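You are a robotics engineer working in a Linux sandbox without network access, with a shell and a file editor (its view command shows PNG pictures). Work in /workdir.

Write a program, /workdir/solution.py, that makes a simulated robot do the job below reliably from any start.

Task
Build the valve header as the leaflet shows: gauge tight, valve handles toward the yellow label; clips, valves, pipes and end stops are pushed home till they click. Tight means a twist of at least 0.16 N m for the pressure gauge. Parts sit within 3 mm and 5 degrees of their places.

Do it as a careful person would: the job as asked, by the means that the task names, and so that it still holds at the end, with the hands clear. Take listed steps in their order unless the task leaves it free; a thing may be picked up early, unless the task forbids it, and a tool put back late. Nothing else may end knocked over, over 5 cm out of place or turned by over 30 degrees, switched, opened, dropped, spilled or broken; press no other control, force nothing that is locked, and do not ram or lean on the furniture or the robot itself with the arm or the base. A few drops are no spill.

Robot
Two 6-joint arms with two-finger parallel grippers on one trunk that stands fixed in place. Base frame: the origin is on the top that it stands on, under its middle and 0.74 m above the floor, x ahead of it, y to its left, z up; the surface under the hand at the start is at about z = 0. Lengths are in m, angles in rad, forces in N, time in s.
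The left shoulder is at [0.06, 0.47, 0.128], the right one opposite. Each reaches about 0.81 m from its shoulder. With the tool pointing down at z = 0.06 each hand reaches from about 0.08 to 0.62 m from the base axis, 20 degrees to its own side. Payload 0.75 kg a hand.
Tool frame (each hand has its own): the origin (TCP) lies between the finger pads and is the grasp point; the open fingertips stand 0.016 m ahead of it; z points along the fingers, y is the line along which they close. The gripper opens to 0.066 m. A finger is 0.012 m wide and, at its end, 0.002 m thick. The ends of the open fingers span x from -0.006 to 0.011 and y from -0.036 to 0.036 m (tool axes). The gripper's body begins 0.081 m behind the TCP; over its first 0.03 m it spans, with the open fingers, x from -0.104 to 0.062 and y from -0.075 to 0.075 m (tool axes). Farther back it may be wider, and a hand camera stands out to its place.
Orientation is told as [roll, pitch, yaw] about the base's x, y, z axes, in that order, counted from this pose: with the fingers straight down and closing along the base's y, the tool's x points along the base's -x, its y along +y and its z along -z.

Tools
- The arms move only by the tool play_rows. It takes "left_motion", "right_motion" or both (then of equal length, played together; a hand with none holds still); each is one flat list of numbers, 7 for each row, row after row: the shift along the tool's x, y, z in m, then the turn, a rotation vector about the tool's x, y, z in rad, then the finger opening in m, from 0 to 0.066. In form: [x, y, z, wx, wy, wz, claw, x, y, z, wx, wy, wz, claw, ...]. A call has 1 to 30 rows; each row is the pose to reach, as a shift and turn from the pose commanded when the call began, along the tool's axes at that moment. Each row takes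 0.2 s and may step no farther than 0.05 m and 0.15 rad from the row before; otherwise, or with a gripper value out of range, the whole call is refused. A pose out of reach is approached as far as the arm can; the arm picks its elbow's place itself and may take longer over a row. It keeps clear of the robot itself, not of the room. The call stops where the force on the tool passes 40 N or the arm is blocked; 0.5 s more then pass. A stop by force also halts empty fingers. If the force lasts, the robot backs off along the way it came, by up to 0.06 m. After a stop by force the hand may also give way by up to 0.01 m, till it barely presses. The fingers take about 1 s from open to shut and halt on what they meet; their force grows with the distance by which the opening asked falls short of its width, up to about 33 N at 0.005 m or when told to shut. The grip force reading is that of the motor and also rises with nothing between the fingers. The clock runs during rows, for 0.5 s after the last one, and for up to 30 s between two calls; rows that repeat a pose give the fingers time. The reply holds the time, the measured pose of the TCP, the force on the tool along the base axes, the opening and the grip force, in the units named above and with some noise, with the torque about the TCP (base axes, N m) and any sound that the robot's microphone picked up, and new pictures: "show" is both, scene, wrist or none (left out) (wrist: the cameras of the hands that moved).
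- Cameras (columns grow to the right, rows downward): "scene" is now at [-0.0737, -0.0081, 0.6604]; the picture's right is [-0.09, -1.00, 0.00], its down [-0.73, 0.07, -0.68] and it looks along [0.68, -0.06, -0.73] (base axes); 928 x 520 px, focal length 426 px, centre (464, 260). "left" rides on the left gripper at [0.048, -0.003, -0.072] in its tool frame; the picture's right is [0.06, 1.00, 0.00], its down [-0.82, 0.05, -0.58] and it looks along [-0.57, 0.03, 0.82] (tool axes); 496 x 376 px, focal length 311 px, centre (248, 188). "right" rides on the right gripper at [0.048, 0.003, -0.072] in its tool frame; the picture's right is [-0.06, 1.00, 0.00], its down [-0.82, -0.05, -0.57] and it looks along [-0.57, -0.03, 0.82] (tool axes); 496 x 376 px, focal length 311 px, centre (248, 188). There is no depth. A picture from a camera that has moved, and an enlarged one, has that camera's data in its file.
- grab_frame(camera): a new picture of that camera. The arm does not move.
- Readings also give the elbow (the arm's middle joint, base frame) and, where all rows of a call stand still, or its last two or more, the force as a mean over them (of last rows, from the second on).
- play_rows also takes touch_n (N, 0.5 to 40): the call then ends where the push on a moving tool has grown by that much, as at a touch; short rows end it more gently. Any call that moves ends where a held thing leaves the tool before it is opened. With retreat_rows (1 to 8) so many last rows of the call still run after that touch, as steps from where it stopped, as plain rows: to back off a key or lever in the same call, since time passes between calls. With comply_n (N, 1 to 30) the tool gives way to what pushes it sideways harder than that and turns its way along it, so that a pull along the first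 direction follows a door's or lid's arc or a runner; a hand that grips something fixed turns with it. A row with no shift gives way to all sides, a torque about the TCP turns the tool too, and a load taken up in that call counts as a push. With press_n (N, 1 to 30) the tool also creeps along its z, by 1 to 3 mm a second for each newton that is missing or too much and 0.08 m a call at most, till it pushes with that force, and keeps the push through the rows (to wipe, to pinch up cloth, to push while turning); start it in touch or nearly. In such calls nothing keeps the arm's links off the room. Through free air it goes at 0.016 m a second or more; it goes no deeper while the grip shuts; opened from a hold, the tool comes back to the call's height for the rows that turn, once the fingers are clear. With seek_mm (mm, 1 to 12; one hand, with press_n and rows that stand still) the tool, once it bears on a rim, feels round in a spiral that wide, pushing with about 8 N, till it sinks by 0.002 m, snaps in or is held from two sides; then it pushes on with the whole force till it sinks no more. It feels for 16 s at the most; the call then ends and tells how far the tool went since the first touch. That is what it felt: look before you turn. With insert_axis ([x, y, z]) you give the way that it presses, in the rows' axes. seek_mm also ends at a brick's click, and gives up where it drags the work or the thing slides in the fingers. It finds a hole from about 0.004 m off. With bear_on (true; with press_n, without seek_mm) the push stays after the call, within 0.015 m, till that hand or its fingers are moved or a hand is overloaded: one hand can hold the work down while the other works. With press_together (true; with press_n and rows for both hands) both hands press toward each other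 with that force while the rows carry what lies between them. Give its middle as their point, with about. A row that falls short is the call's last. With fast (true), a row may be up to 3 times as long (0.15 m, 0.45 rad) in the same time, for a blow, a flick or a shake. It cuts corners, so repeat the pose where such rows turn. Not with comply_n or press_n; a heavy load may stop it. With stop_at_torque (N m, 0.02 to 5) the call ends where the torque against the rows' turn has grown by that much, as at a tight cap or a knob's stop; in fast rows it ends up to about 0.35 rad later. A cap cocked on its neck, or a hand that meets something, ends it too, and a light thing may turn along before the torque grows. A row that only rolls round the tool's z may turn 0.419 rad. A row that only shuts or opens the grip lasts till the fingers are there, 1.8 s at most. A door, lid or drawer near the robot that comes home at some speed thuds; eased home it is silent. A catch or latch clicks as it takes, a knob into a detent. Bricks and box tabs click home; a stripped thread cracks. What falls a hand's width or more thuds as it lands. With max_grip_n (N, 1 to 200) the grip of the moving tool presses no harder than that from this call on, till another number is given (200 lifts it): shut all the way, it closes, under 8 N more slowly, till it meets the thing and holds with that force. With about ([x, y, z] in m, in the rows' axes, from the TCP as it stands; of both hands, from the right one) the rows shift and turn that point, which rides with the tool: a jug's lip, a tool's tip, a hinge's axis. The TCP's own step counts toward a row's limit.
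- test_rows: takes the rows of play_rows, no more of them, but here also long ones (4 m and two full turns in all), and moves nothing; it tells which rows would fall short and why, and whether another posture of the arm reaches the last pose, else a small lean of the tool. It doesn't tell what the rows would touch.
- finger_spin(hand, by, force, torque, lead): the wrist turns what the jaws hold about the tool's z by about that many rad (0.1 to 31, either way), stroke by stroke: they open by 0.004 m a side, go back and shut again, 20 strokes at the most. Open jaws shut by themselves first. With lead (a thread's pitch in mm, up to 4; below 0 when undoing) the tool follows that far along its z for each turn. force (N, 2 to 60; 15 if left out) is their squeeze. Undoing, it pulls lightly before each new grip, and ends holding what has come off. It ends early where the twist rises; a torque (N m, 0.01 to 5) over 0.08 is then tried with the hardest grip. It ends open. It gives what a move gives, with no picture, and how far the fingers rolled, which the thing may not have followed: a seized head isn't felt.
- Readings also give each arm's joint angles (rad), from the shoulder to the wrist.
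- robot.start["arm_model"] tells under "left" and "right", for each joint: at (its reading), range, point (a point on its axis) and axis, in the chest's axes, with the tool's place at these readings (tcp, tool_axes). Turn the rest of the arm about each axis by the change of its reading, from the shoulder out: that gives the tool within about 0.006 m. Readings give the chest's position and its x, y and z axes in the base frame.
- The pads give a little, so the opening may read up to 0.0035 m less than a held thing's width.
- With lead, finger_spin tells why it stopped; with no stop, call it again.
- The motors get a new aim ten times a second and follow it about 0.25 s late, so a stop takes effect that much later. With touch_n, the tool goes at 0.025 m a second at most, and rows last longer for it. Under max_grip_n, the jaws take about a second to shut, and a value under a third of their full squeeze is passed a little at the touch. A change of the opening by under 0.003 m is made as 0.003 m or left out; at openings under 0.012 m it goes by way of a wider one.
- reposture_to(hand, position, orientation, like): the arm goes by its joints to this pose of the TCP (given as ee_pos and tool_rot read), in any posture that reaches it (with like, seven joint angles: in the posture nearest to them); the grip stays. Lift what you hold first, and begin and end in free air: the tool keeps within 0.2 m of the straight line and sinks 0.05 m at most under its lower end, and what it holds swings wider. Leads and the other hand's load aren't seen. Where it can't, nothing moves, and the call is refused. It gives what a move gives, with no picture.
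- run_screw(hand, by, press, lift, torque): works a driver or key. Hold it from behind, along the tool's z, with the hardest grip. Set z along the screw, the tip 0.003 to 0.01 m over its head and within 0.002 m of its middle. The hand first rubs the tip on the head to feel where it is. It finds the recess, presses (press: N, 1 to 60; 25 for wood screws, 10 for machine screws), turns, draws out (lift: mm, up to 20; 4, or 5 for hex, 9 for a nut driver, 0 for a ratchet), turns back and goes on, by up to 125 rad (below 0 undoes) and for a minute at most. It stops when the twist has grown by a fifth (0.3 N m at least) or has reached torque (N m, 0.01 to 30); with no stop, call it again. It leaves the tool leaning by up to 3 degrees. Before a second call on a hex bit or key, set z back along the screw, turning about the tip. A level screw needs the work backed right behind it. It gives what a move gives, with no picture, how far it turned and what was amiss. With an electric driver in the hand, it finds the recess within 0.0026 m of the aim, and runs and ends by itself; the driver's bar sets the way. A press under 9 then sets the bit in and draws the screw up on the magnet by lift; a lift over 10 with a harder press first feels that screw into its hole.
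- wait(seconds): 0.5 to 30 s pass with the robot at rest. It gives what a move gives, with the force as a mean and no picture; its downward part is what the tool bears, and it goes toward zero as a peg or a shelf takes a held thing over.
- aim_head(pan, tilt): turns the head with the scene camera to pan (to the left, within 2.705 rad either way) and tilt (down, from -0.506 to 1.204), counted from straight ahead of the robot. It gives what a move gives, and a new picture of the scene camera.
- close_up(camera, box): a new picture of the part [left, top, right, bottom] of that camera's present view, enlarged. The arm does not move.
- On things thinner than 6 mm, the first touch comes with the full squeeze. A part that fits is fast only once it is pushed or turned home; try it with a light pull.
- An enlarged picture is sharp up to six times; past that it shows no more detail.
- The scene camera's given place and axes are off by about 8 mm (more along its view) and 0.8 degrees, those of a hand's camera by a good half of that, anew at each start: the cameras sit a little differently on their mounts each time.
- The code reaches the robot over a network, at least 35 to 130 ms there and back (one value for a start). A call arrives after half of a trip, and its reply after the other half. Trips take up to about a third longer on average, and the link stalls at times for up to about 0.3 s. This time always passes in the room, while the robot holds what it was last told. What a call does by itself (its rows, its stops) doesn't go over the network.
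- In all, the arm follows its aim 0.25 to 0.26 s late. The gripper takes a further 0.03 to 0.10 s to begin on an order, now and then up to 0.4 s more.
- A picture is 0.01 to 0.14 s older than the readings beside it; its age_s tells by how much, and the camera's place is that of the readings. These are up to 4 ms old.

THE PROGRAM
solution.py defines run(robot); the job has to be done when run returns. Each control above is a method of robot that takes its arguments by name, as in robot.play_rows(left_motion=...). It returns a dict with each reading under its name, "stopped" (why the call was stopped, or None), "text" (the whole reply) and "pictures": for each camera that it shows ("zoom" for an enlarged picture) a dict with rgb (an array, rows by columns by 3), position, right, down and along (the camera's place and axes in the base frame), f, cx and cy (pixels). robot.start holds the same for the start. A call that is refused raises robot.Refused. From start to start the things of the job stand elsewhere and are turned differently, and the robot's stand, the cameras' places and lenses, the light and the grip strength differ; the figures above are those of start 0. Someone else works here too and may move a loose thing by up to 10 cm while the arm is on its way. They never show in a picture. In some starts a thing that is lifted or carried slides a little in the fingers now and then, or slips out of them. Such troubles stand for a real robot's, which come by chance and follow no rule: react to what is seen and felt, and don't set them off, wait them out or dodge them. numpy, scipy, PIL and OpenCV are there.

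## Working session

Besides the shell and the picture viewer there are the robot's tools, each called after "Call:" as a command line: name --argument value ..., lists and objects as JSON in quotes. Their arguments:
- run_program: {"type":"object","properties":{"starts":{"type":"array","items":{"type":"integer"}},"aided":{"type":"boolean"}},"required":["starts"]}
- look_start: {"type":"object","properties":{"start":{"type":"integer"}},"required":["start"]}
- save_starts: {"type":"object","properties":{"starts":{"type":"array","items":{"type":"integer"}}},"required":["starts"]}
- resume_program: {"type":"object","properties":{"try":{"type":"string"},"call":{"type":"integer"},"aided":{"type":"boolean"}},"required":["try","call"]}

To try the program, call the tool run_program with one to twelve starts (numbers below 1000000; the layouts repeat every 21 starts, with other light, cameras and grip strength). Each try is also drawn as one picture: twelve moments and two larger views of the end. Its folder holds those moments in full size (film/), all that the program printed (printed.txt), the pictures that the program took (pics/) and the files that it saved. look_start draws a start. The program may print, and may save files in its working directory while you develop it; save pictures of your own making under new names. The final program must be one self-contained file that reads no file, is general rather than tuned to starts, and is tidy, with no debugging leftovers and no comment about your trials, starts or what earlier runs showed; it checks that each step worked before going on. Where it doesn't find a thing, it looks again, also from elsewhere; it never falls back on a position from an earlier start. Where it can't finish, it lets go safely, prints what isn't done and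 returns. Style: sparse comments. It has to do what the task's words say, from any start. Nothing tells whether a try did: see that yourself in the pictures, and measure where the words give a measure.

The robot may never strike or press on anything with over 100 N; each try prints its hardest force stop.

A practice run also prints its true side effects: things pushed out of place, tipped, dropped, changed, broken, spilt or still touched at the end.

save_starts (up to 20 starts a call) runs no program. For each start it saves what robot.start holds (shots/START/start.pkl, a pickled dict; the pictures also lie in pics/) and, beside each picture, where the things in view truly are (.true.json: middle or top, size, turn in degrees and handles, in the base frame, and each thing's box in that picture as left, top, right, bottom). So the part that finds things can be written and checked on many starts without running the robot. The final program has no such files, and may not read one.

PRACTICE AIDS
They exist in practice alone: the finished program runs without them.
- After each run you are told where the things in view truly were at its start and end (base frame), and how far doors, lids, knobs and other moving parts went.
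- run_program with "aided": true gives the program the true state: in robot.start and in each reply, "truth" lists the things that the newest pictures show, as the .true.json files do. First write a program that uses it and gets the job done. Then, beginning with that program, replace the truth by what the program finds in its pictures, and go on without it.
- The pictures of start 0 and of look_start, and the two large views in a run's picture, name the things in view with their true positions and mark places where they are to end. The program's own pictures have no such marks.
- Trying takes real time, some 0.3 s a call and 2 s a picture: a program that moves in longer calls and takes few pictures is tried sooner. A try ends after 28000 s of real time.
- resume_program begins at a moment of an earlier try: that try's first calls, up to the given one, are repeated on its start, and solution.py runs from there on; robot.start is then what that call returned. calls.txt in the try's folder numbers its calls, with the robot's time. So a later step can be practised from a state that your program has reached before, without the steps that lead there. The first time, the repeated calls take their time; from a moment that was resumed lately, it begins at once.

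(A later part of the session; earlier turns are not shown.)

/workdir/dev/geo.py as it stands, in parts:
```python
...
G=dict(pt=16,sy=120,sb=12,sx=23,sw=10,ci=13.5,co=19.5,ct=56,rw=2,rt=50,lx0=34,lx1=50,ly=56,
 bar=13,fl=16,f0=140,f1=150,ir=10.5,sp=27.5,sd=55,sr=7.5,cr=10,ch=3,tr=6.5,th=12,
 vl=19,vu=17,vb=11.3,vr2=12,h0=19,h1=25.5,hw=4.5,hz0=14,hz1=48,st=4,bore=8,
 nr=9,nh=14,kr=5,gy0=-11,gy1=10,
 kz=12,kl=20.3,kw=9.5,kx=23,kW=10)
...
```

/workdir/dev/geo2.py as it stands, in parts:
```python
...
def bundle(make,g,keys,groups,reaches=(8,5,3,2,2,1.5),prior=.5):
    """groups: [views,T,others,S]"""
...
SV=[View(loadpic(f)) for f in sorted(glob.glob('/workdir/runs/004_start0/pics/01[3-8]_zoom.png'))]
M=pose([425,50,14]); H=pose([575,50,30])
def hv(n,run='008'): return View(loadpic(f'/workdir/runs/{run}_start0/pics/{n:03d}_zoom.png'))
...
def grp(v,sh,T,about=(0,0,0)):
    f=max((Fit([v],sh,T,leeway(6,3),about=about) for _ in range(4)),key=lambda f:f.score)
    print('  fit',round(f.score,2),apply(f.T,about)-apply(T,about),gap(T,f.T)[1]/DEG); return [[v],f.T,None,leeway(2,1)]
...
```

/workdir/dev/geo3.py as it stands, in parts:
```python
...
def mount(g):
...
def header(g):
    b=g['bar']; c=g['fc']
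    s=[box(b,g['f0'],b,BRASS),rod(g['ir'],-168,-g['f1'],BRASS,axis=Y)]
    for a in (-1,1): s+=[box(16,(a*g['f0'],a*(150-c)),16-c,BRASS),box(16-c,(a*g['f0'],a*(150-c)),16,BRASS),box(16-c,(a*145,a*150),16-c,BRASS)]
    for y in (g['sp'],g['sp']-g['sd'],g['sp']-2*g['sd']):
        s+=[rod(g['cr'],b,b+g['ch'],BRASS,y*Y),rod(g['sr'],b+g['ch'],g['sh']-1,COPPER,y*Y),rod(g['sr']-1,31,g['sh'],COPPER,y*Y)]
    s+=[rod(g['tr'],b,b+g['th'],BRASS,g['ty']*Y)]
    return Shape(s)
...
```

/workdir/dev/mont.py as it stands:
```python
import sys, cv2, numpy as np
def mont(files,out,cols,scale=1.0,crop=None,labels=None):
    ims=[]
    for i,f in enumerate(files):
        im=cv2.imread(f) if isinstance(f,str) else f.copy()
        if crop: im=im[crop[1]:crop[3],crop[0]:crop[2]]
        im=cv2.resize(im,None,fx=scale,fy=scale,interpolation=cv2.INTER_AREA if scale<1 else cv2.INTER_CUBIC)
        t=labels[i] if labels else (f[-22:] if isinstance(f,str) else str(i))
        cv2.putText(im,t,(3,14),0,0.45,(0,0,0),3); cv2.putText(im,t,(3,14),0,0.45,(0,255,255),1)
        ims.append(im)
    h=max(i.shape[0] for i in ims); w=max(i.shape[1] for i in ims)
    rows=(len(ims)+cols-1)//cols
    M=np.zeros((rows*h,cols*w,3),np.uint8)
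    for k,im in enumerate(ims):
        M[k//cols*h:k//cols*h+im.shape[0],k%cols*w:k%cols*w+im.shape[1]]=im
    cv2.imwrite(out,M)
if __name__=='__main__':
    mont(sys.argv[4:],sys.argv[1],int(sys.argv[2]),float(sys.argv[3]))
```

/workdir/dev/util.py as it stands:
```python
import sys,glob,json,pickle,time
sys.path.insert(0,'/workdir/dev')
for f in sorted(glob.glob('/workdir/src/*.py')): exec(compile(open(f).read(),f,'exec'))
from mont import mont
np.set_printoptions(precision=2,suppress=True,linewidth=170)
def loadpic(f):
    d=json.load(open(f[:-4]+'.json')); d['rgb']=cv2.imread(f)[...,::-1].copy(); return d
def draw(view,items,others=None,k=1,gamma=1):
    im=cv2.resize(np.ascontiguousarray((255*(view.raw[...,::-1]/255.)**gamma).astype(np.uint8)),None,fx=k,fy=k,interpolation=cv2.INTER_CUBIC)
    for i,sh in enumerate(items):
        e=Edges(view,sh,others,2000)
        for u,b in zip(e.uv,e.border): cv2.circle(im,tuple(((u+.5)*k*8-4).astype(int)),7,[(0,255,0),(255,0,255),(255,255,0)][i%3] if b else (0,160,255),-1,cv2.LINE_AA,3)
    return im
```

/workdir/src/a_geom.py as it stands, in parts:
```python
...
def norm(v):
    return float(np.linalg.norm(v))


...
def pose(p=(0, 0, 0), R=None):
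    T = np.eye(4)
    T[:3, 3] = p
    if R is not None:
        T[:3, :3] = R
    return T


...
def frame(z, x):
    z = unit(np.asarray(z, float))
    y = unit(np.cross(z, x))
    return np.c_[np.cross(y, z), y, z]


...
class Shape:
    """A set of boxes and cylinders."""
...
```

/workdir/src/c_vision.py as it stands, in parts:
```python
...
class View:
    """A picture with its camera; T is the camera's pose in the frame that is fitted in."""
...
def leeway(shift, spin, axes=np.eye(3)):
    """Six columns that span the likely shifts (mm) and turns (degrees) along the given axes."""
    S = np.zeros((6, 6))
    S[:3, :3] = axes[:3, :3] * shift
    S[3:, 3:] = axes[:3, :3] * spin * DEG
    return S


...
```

```bash
cd /workdir; sed -i '1s/.*/exec(open("\/workdir\/dev\/geo.py").read().rsplit("\\nif __"+"name__",1)[0])/' dev/geo2.py; sed -i '1s/.*/exec(open("\/workdir\/dev\/geo2.py").read().rsplit("\\nif __"+"name__",1)[0])/' dev/geo3.py; python3 dev/geo3.py
```

```text
  fit 0.41 [3.74 0.26 4.82] [-0.27 -1.47  0.44]
  fit 0.41 [ 0.25 -3.75  5.02] [-0.67 -1.31 -0.84]
  fit 0.35 [ 7.16 -3.43  3.68] [ 0.75 -2.26 -0.03]
  fit 0.24 [2.81 2.72 4.76] [ 0.12 -0.38  0.62]
  fit 0.3 [ 9.33 -1.41  1.68] [ 0.16 -2.38 -0.39]
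  fit 0.26 [ 4.33 -7.11  5.45] [-0.15 -1.92 -0.19]
pt=16.14(0.08) sy=125.43(0.03) sb=12.34(0.09) sx=22.71(0.04) sw=12.35(0.02) ci=13.52(0.03) co=19.90(0.07) rw=1.74(0.07) rt=50.71(0.14) ct=54.65(0.12) c1=1.99(0.07) c2=0.33(0.08) cz=1.99(0.11) lx0=31.02(0.09) lx1=51.06(0.08) ly=65.38(0.09) bar=13.91(0.03) fc=0.06(0.03) f0=140.25(0.08) ir=11.73(0.07) sp=32.25(0.07) sd=55.16(0.06) sr=7.94(0.04) cr=10.57(0.09) ch=2.17(0.11) tr=7.02(0.11) th=9.89(0.21) ty=86.48(0.14) sh=33.09(0.07) rms 0.32
(array([ 1.12,  0.5 , -1.46]), array([-0.01, -0.  , -0.  ]))
   0.42 [0.1  0.99 0.07] [-0.94  0.12 -0.33] [ 299.27 -196.81   12.96]
   0.36 [0.13 0.99 0.  ] [-0.92  0.12 -0.36] [ 307.   -202.8    12.24]
   0.38 [-0.21 -0.98 -0.02] [-0.95  0.21 -0.23] [ 601.82 -237.81   29.11]
vl=16.76(0.09) vu=18.22(0.09) vb=11.27(0.06) vr2=11.96(0.06) h0=18.26(0.12) h1=25.00(0.11) hw=5.10(0.14) hz0=12.61(0.14) hz1=47.15(0.15) st=4.80(0.13) bore=7.20(0.19) rms 0.34
   0.45 [-0.02 -0.06  1.  ] [ 1.   -0.02  0.02] [602.47 359.43  52.72]
nr=10.72(0.17) nh=15.48(0.33) kr=5.36(0.45) gy0=-10.52(0.20) rms 0.26
   0.27 [-0.02  0.05  1.  ] [ 0.96 -0.29  0.03] [ 565.85 -196.56   25.34]
kz=13.35(0.11) kl=20.40(0.16) kw=9.78(0.18) ko=23.41(0.11) kW=9.93(0.15) rms 0.26
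   0.52 [0.04 0.04 1.  ] [ 1.   -0.   -0.04] [ 478.87 -343.99   14.64]
er=11.96(0.08) e1=3.46(0.09) e2=7.83(0.10) e3=16.16(0.15) e4=19.80(0.14) e5=10.06(0.13) rms 0.24
```

View /workdir/view/b.png

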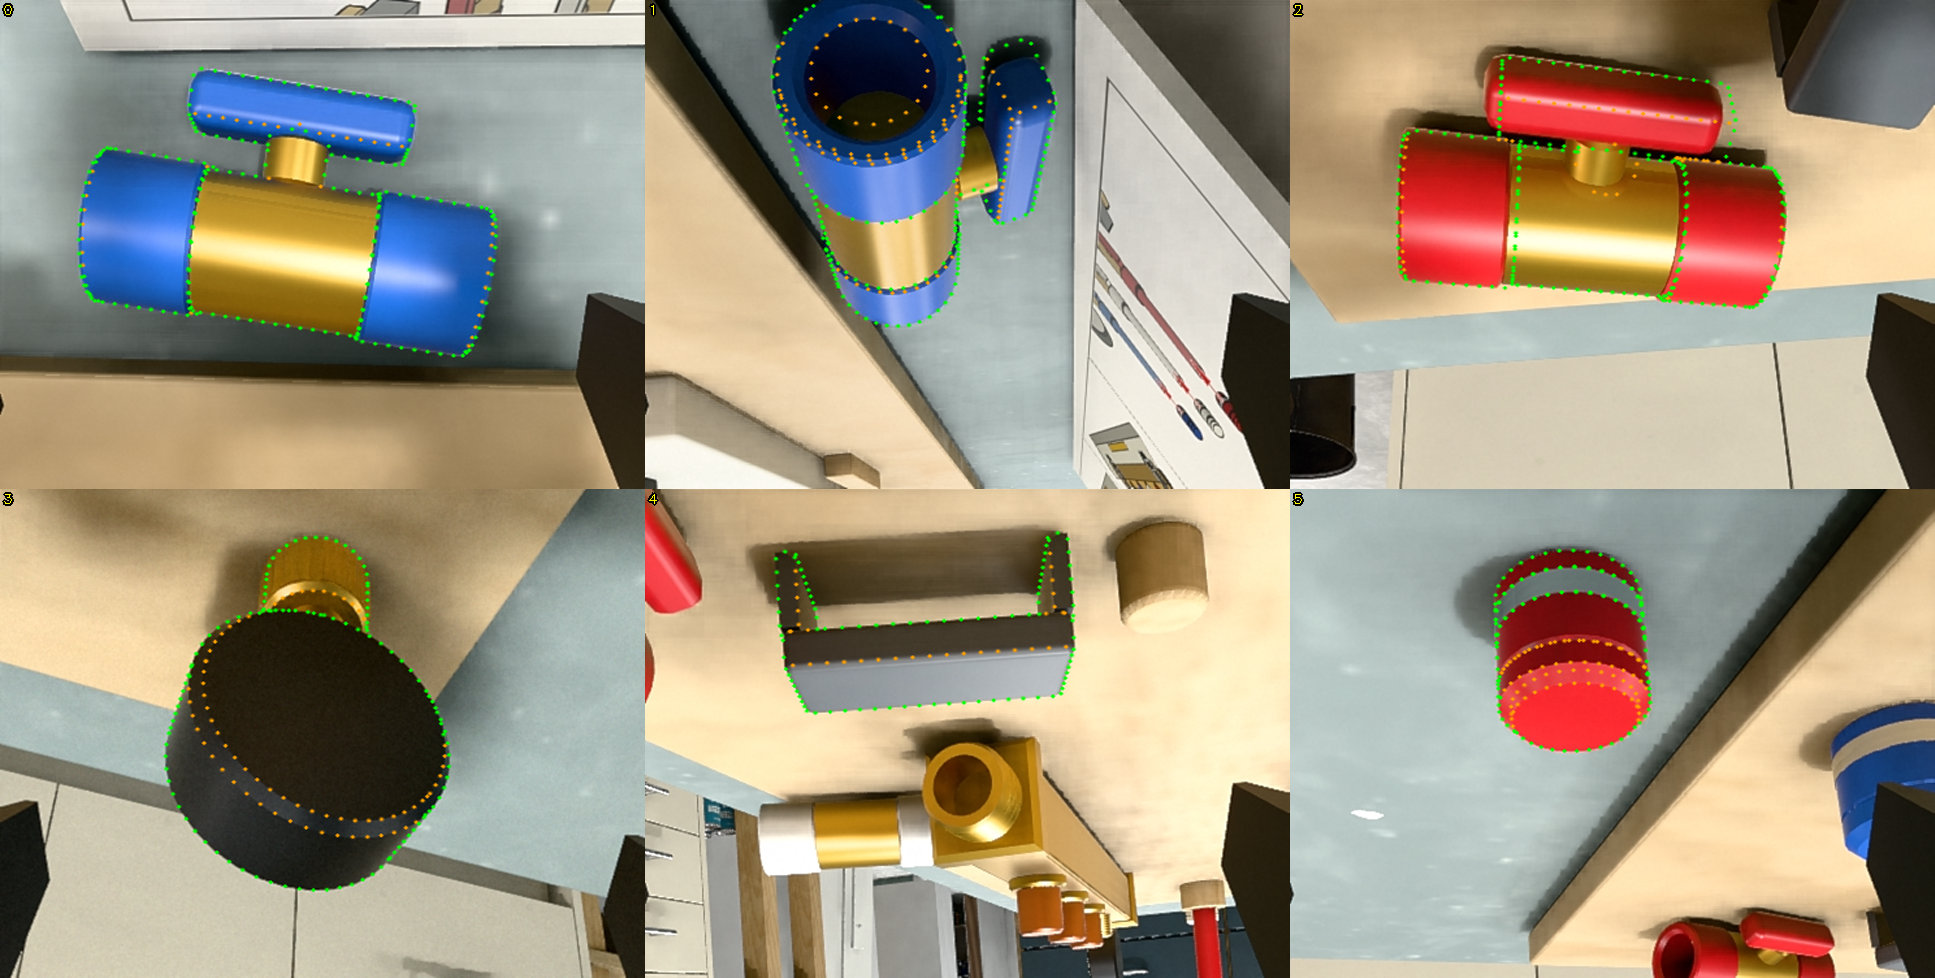

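```bash
cd /workdir; cat > dev/geo4.py <<'E'
exec(open("/workdir/dev/geo3.py").read().rsplit("\nif __"+"name__",1)[0])
G.update(pt=16,sy=125.3,sb=12,sx=22.6,sw=12.3,ci=13.5,co=19.9,rw=1.7,rt=50.5,ct=55,c1=2,c2=.5,cz=2,sp=32,ty=86.5,sr=7.9,cr=10.5,ch=2.3,th=11,bar=13,fc=1.2,ir=11)
f=Fit(SV,mount(G)+board,M,leeway(2,.3),search=False)
for v in SV: v.T=M@inv(f.T)@v.T
gs=[[SV,H,None,leeway([1,1,.01],.1)]]+[grp(hv(n),header(G),H,[0,y,10]) for n,y in ((22,100),(121,-130),(128,-100))]
bundle(header,G,['bar','fc','f0','ir','sp','sd','sr','cr','ch','tr','th','ty','sh'],gs,(3,3,2,2,2,1.5,1.5)); print(gs[0][1][:3,3])
ims=[draw(SV[0],[header(G).at(gs[0][1])],k=2)[440:816,760:1752],draw(SV[1],[header(G).at(gs[0][1])],k=2)[440:816,500:1492]]
ims2=[draw(g[0][0],[header(G).at(g[1])],k=2,gamma=1.3) for g in gs[1::2]]
cv2.imwrite('/workdir/view/a.png',np.vstack([np.hstack(ims),np.hstack(ims2)[250:]]))
# finger tips in start pictures
out=[]
for h in ('left','right'):
    acc=[]
    for s in range(40):
        d=pickle.load(open(f'/workdir/shots/{s}/start.pkl','rb')); acc.append(d['pictures'][h]['rgb'].astype(np.float32))
        if s<2:
            R=Rotation.from_euler('xyz',d[h+'_tool_rot']).as_matrix()@np.diag([-1.,1,-1]); T=inv(pose(np.array(d[h+'_ee_pos'])*1e3,R))@View(d['pictures'][h]).told; print(h,T[:3].ravel().round(4).tolist())
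E
python3 dev/geo4.py; python3 - <<'E'
import pickle,cv2,numpy as np,sys
sys.path.insert(0,'/workdir/dev')
from mont import *
log=pickle.load(open('/workdir/runs/009_start0/grip.pkl','rb'))
ims=[log[0][4]['rgb'],log[3][4]['rgb']]+[pickle.load(open(f'/workdir/shots/{s}/start.pkl','rb'))['pictures']['left']['rgb'] for s in (3,5)]
mont([np.ascontiguousarray((255*(i[...,::-1]/255.)**.5).astype(np.uint8)) for i in ims],'/workdir/view/b.png',4,1)
E
```

```text
  fit 0.26 [2.72 2.48 4.89] [ 0.12 -0.75  0.53]
  fit 0.32 [9.68 0.06 3.07] [-0.47 -2.17 -0.34]
  fit 0.26 [ 5.08 -6.05  4.64] [ 0.07 -1.06 -0.03]
bar=12.45(0.03) fc=0.09(0.03) f0=140.38(0.08) ir=11.72(0.08) sp=31.86(0.09) sd=55.12(0.06) sr=7.95(0.03) cr=10.14(0.09) ch=3.01(0.09) tr=6.83(0.14) th=11.46(0.21) ty=86.13(0.14) sh=32.93(0.07) rms 0.32
[575.09  49.76  29.98]
left [0.0597, -0.8163, -0.5745, 46.9064, 0.9982, 0.0502, 0.0324, -2.5397, 0.0024, -0.5754, 0.8179, -71.4627]
left [0.0592, -0.8161, -0.5748, 48.0632, 0.9982, 0.0475, 0.0354, -2.9661, -0.0016, -0.5759, 0.8175, -71.279]
right [-0.0594, -0.816, -0.575, 47.7586, 0.9982, -0.0474, -0.0358, 3.5278, 0.002, -0.5761, 0.8173, -71.5354]
right [-0.0602, -0.8159, -0.5751, 47.8419, 0.9982, -0.0498, -0.0337, 2.0382, -0.0011, -0.5761, 0.8174, -71.5793]
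```

View /workdir/view/a.png

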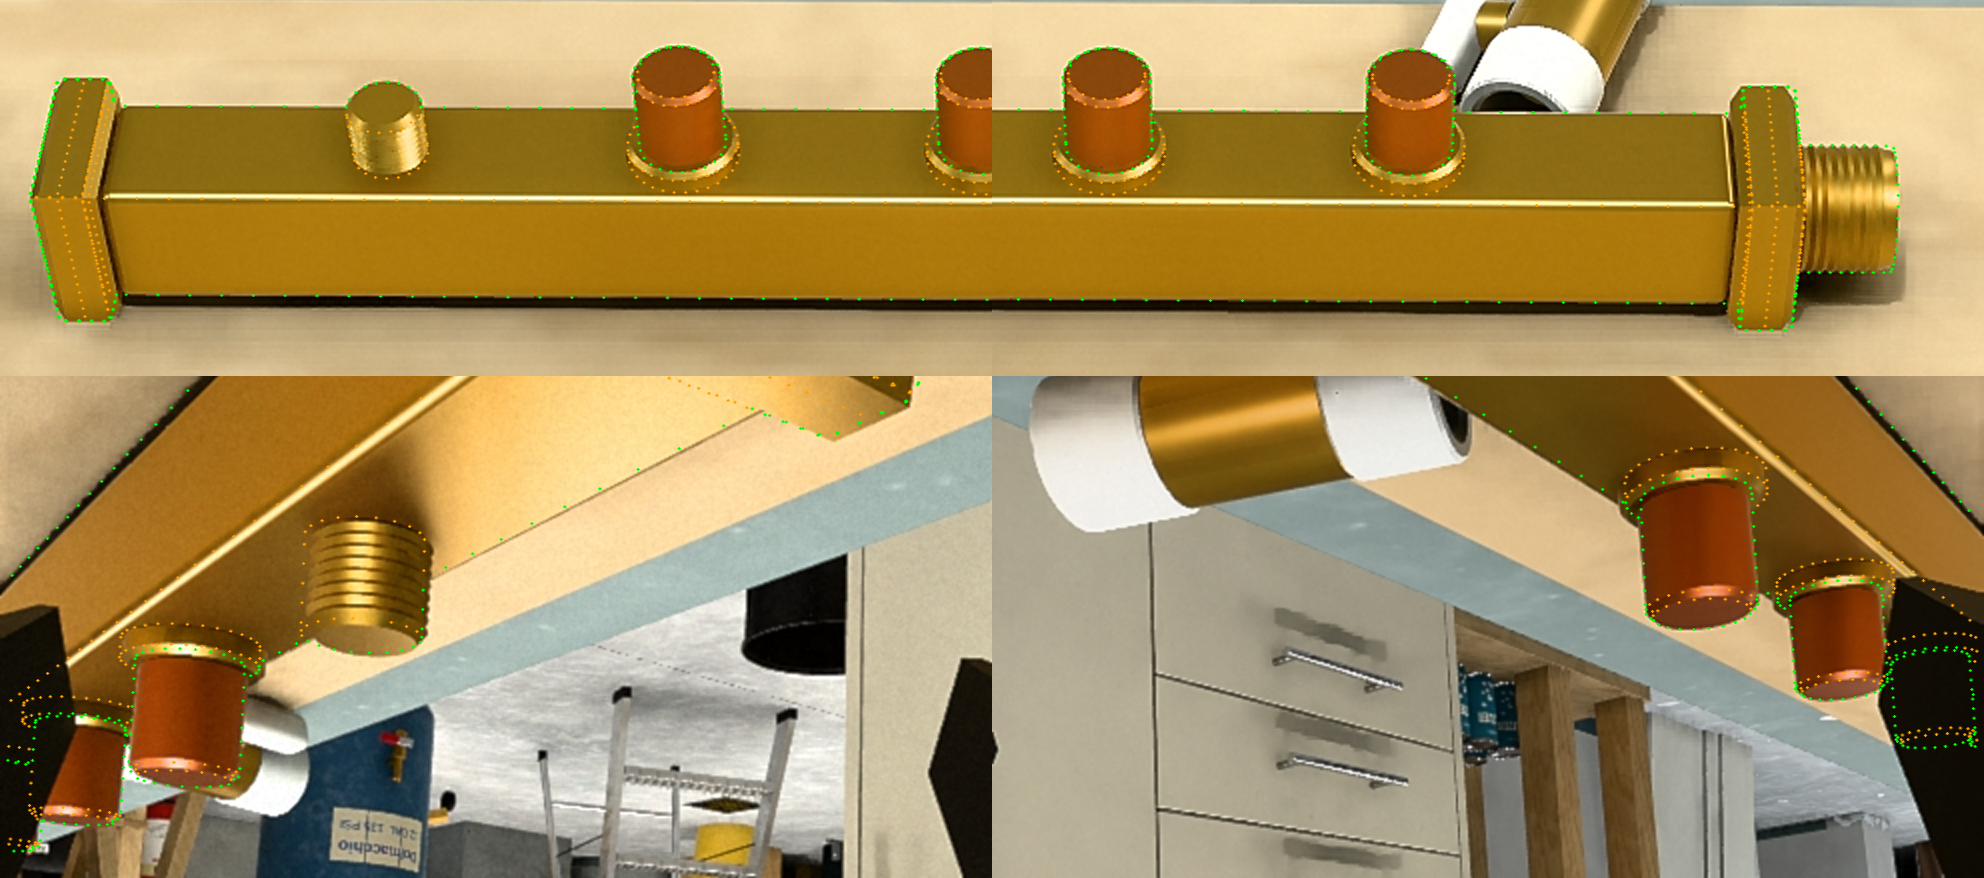

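View /workdir/view/b.png

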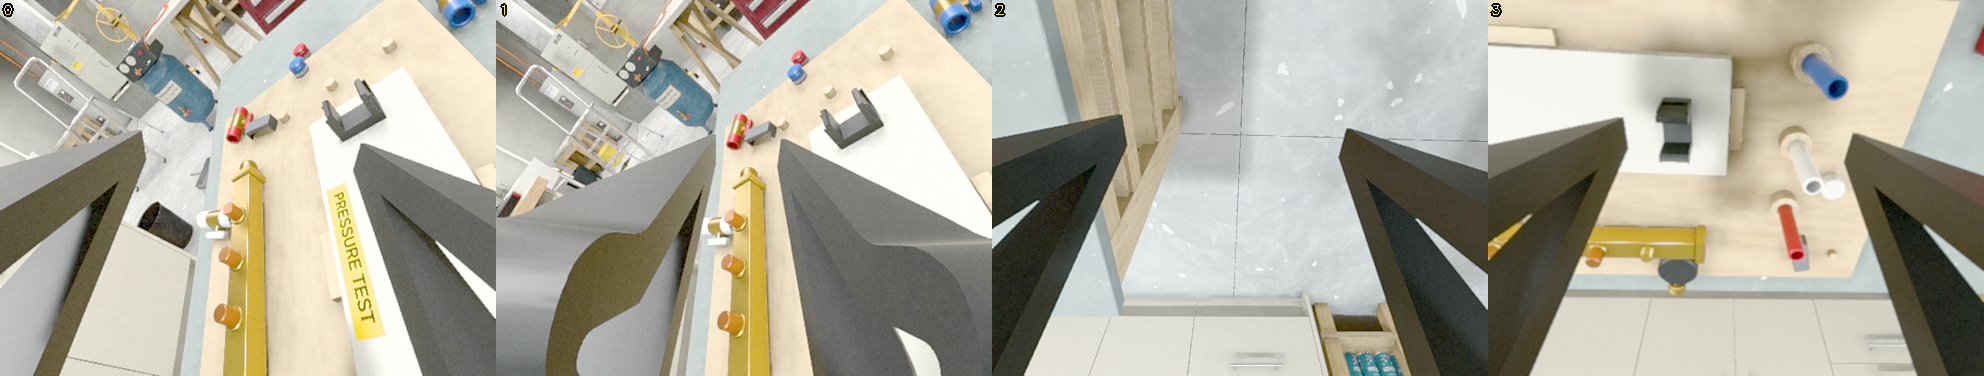

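```bash
cd /workdir; cat > dev/geo5.py <<'E'
exec(open("/workdir/dev/geo2.py").read().rsplit("\nif __"+"name__",1)[0])
def strut(a,b,inward,w,t,stuff):
    a,b=np.array(a,float),np.array(b,float); R=frame(b-a,inward)
    return BOX,R,(a+b)/2+R[:,0]*w/2+R[:,1]*t/2,np.abs([w/2,t/2,norm(b-a)/2]),stuff
def fing(g,w=66):
    s=[]
    for a in (-1,1):
        y=w/2
        s.append(box((g['xa'],g['xb']),(a*y,a*(y+g['tt'])),(4,g['tz']),BLACK))
        s.append(strut([g['xa'],a*y,g['tz']],[g['xc'],a*y,-50],X,7,-a*2,BLACK))
        s.append(strut([g['xb'],a*(y+g['tt']),g['tz']],[g['xd'],a*(y+g['yd']),-40],-X,7,-a*2,BLACK))
        s.append(box(5,(a*(y+.3),a*(y+5)),(-30,3),BLACK))
        s.append(box(11,(a*(y+.3),a*(y+9)),(-50,-20),BLACK))
    return Shape(s)
LENS={h:pose([48,s*3,-72],frame([-.5749,-s*.0343,.8175],[-s*.0598,.9982,0])) for h,s in (('left',-1),('right',1))}
G.update(xa=-4,xb=6,tt=2,tz=16,xc=-24,xd=22,yd=17)
gs=[]
for s in range(40):
    d=pickle.load(open(f'/workdir/shots/{s}/start.pkl','rb'))
    for h in LENS:
        v=View(d['pictures'][h]); v.T=LENS[h]
        f=Fit([v],fing(G),np.eye(4),leeway(2.5,.3),tries=200)
        gs.append([[v],f.T,None,leeway(1,.1)])
for it in range(3):
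    bundle(fing,G,['xa','xb','tt','tz','xc','xd','yd'],gs,(5,3,2))
    m=np.array([g[1][:3,3] for g in gs]); print(np.median(m[::2],0),np.median(m[1::2],0),m.std(0))
mont([draw(g[0][0],[fing(G).at(g[1])],gamma=.5) for g in gs[4:8]],'/workdir/view/a.png',4,1)
E
python3 dev/geo5.py
```

```text
xa=-2.85(0.04) xb=7.28(0.03) tt=1.21(0.03) tz=15.29(0.09) xc=-23.00(0.08) xd=19.50(0.15) yd=22.42(0.47) rms 0.41
[ 2.47  0.28 -0.27] [1.51 0.25 0.74] [3.36 2.48 2.83]
xa=-2.41(0.04) xb=7.63(0.03) tt=1.20(0.03) tz=15.00(0.09) xc=-21.98(0.08) xd=19.81(0.15) yd=22.21(0.49) rms 0.41
[ 2.12  0.23 -0.1 ] [1.13 0.05 1.16] [3.38 2.46 2.91]
xa=-2.15(0.04) xb=7.87(0.03) tt=1.23(0.03) tz=14.62(0.10) xc=-21.20(0.08) xd=20.27(0.15) yd=21.12(0.47) rms 0.41
[1.85 0.21 0.27] [0.87 0.1  1.53] [3.39 2.44 3.  ]
```

View /workdir/view/a.png

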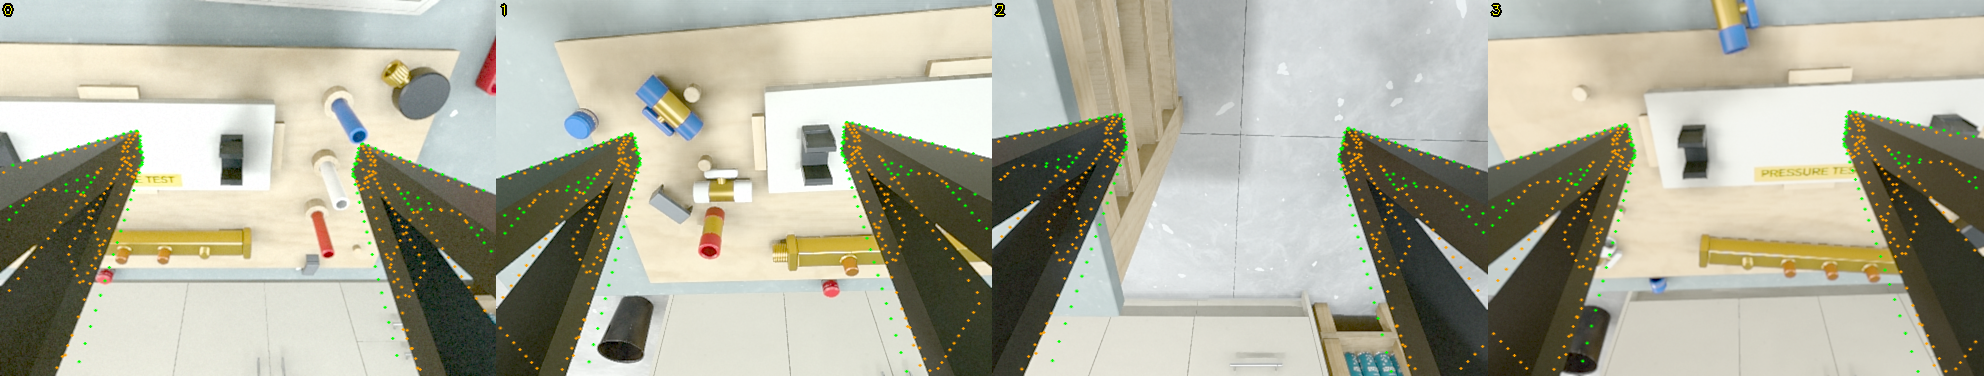

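```bash
cd /workdir; ls; ls src dev runs | head -100; cat src/a_geom.py
```

```text
dev
pics
runs
shots
solution.py
src
start0
view
dev:
base0.py
geo.py
geo2.py
geo3.py
geo4.py
geo5.py
mont.py
t.py
util.py

runs:
002_start1
004_start0
005_start0
006_start1
006_start10
006_start11
006_start2
006_start21
006_start3
006_start4
006_start5
006_start6
006_start7
006_start8
006_start9
007_start0
008_start0
009_start0

src:
a_geom.py
c_vision.py
"""Builds the valve header. Lengths are in mm, poses are 4 x 4 matrices."""
import itertools

import cv2
import numpy as np
from scipy.spatial.transform import Rotation

PI = np.pi
DEG = PI / 180
X, Y, Z = np.eye(3)
RNG = np.random.default_rng(0)


# ---------------------------------------------------------------- geometry

def unit(v):
    return v / (np.linalg.norm(v, axis=-1, keepdims=True) + 1e-12)


def norm(v):
    return float(np.linalg.norm(v))


def rot(w):
    a = norm(w)
    if a < 1e-12:
        return np.eye(3)
    x, y, z = np.asarray(w) / a
    k = np.array([[0, -z, y], [z, 0, -x], [-y, x, 0]])
    return np.eye(3) + np.sin(a) * k + (1 - np.cos(a)) * k @ k


def rotvec(R):
    return Rotation.from_matrix(R[:3, :3]).as_rotvec()


def pose(p=(0, 0, 0), R=None):
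    T = np.eye(4)
    T[:3, 3] = p
    if R is not None:
        T[:3, :3] = R
    return T


def turn(w, about=(0, 0, 0)):
    R = rot(w)
    return pose(about - R @ about, R)


def inv(T):
    return pose(-T[:3, :3].T @ T[:3, 3], T[:3, :3].T)


def apply(T, P):
    return np.asarray(P, float) @ T[:3, :3].T + T[:3, 3]


def shifted(T, v):
    return pose(T[:3, 3] + v, T[:3, :3])


def gap(A, B):
    """Shift and turn, in base axes, that lead from A to B."""
    return B[:3, 3] - A[:3, 3], rotvec(B[:3, :3] @ A[:3, :3].T)


def nudged(T, v, w):
    return pose(T[:3, 3] + v, rot(w) @ T[:3, :3])


def blend(A, B, s):
    v, w = gap(A, B)
    return nudged(A, s * v, s * w)


def angle(a, b):
    return float(np.arccos(np.clip(unit(a) @ unit(b), -1, 1)))


def swing(a, b):
    """The least turn that takes direction a to direction b."""
    return unit(np.cross(a, b)) * angle(a, b)


def frame(z, x):
    z = unit(np.asarray(z, float))
    y = unit(np.cross(z, x))
    return np.c_[np.cross(y, z), y, z]


def heading(a):
    return np.array([np.cos(a), np.sin(a), 0])


# ---------------------------------------------------------------- solids

RED, BLUE, WHITE, BRASS, COPPER, BLACK, GREY, WOOD, PLAIN = range(9)
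BOX, ROD, RING = range(3)


def box(x, y, z, stuff):
    lim = np.array([a if np.ndim(a) else (-a, a) for a in (x, y, z)], float)
    lim.sort(axis=1)
    return BOX, np.eye(3), lim.mean(1), np.diff(lim)[:, 0] / 2, stuff


def rod(r, z0, z1, stuff, at=(0, 0, 0), axis=Z, kind=ROD):
    R = frame(axis, Y if abs(axis[1]) < .9 else X)
    return kind, R, at + axis * (z0 + z1) / 2, np.array([r, r, abs(z1 - z0) / 2]), stuff


def ring(r, z, stuff, **place):
    """A circle that shows in pictures but has no body."""
    return rod(r, z, z, stuff, kind=RING, **place)


class Shape:
    """A set of boxes and cylinders."""

    def __init__(self, solids=(), arrays=None):
        self.arrays = arrays or [np.array(a) for a in zip(*solids)]
        self.kind, self.R, self.c, self.half, self.stuff = self.arrays
        self.marks = None

    def at(self, T):
        out = Shape(arrays=[self.kind, T[:3, :3] @ self.R, apply(T, self.c), self.half, self.stuff])
        out.marks = self.creases()
        return out

    def only(self, keep):
        return Shape(arrays=[a[keep] for a in self.arrays])

    def __add__(self, other):
        if other is None:
            return self
        return Shape(arrays=[np.concatenate(p) for p in zip(self.arrays, other.arrays)])

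    def local(self, P):
        return (P[None] - self.c[:, None]) @ self.R

    def distance(self, P):
        """Signed distance of each point from each solid."""
        L = self.local(P)
        q = np.abs(L) - self.half[:, None]
        k = self.kind != BOX
        q[k, :, 0] = np.hypot(L[k, :, 0], L[k, :, 1]) - self.half[k, :1]
        q[k, :, 1] = -1e3
        d = np.sqrt((np.maximum(q, 0) ** 2).sum(-1)) + np.minimum(q.max(-1), 0)
        d[self.kind == RING] = 1e3
        return d

    def cast(self, eye, P, shrink=0.):
        """First solid on each ray from eye through P, and where (1 is at P)."""
        o = self.local(eye[None]).astype(np.float32)
        d = ((P - eye) @ self.R + 1e-9).astype(np.float32)
        h = np.maximum(self.half - shrink, 1e-3)[:, None].astype(np.float32)
        a, b = (-h - o) / d, (h - o) / d
        lo, hi = np.minimum(a, b), np.maximum(a, b)
        t0 = np.maximum(np.maximum(lo[..., 0], lo[..., 1]), lo[..., 2])
        t1 = np.minimum(np.minimum(hi[..., 0], hi[..., 1]), hi[..., 2])
        k = self.kind == ROD
        o, d = o[k], d[k]
        A = d[..., 0] ** 2 + d[..., 1] ** 2
        mid = -(o[..., 0] * d[..., 0] + o[..., 1] * d[..., 1]) / A
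        room = h[k, :, 0] ** 2 - (o[..., 0] * d[..., 1] - o[..., 1] * d[..., 0]) ** 2 / A
        span = np.where(room > 0, np.sqrt(np.abs(room) / A), -1)
        t0[k], t1[k] = np.maximum(t0[k], mid - span), np.minimum(t1[k], mid + span)
        t0[(t0 > t1) | (t0 < 0) | (self.kind == RING)[:, None]] = np.inf
        first = t0.argmin(0)
        return first, t0[first, np.arange(len(P))]

    def creases(self):
        """Points on the box edges and cylinder rims: solid, place in it, direction."""
        if self.marks is None:
            out = []
            for k, (kind, h) in enumerate(zip(self.kind, self.half)):
                if kind == BOX:
                    for axis, s, t in itertools.product(range(3), (-1, 1), (-1, 1)):
                        u = np.roll([[v, s, t] for v in spread(h[axis])], axis, 1)
                        out.append((np.full(len(u), k), u, np.tile(np.eye(3)[axis], (len(u), 1))))
                    continue
                a = np.linspace(0, 2 * PI, int(np.clip(h[0] * 3, 16, 56)), endpoint=False)
                for s in (-1, 1)[:1 + (kind == ROD)]:
                    out.append((np.full(len(a), k), np.c_[np.cos(a), np.sin(a), 0 * a + s],
                                np.c_[-np.sin(a), np.cos(a), 0 * a]))
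            self.marks = [np.concatenate(a) for a in zip(*out)]
        return self.marks

    def outline(self, eye):
        """The creases and the cylinders' flanks as seen from eye."""
        out = [self.creases()]
        for k in np.flatnonzero(self.kind == ROD):
            o = (eye - self.c[k]) @ self.R[k]
            ratio = self.half[k, 0] / (np.hypot(o[0], o[1]) + 1e-9)
            if ratio < 1:
                v = spread(self.half[k, 2])
                for a in np.arctan2(o[1], o[0]) + np.arccos(ratio) * np.array([-1, 1]):
                    out.append((np.full(len(v), k), heading(a) + np.outer(v, Z), np.tile(Z, (len(v), 1))))
        return [np.concatenate(a) for a in zip(*out)]

    def points(self, k, u):
        return self.c[k] + np.einsum('nij,nj->ni', self.R[k], u * self.half[k])


def spread(half):
    n = int(np.clip(half if half < 16 else 12 + half / 4, 1, 50))
    return (np.arange(n) * 2 + 1) / n - 1


def join(shapes):
    shapes = [s for s in shapes if s is not None]
    return Shape(arrays=[np.concatenate(a) for a in zip(*(s.arrays for s in shapes))]) if shapes else None
```

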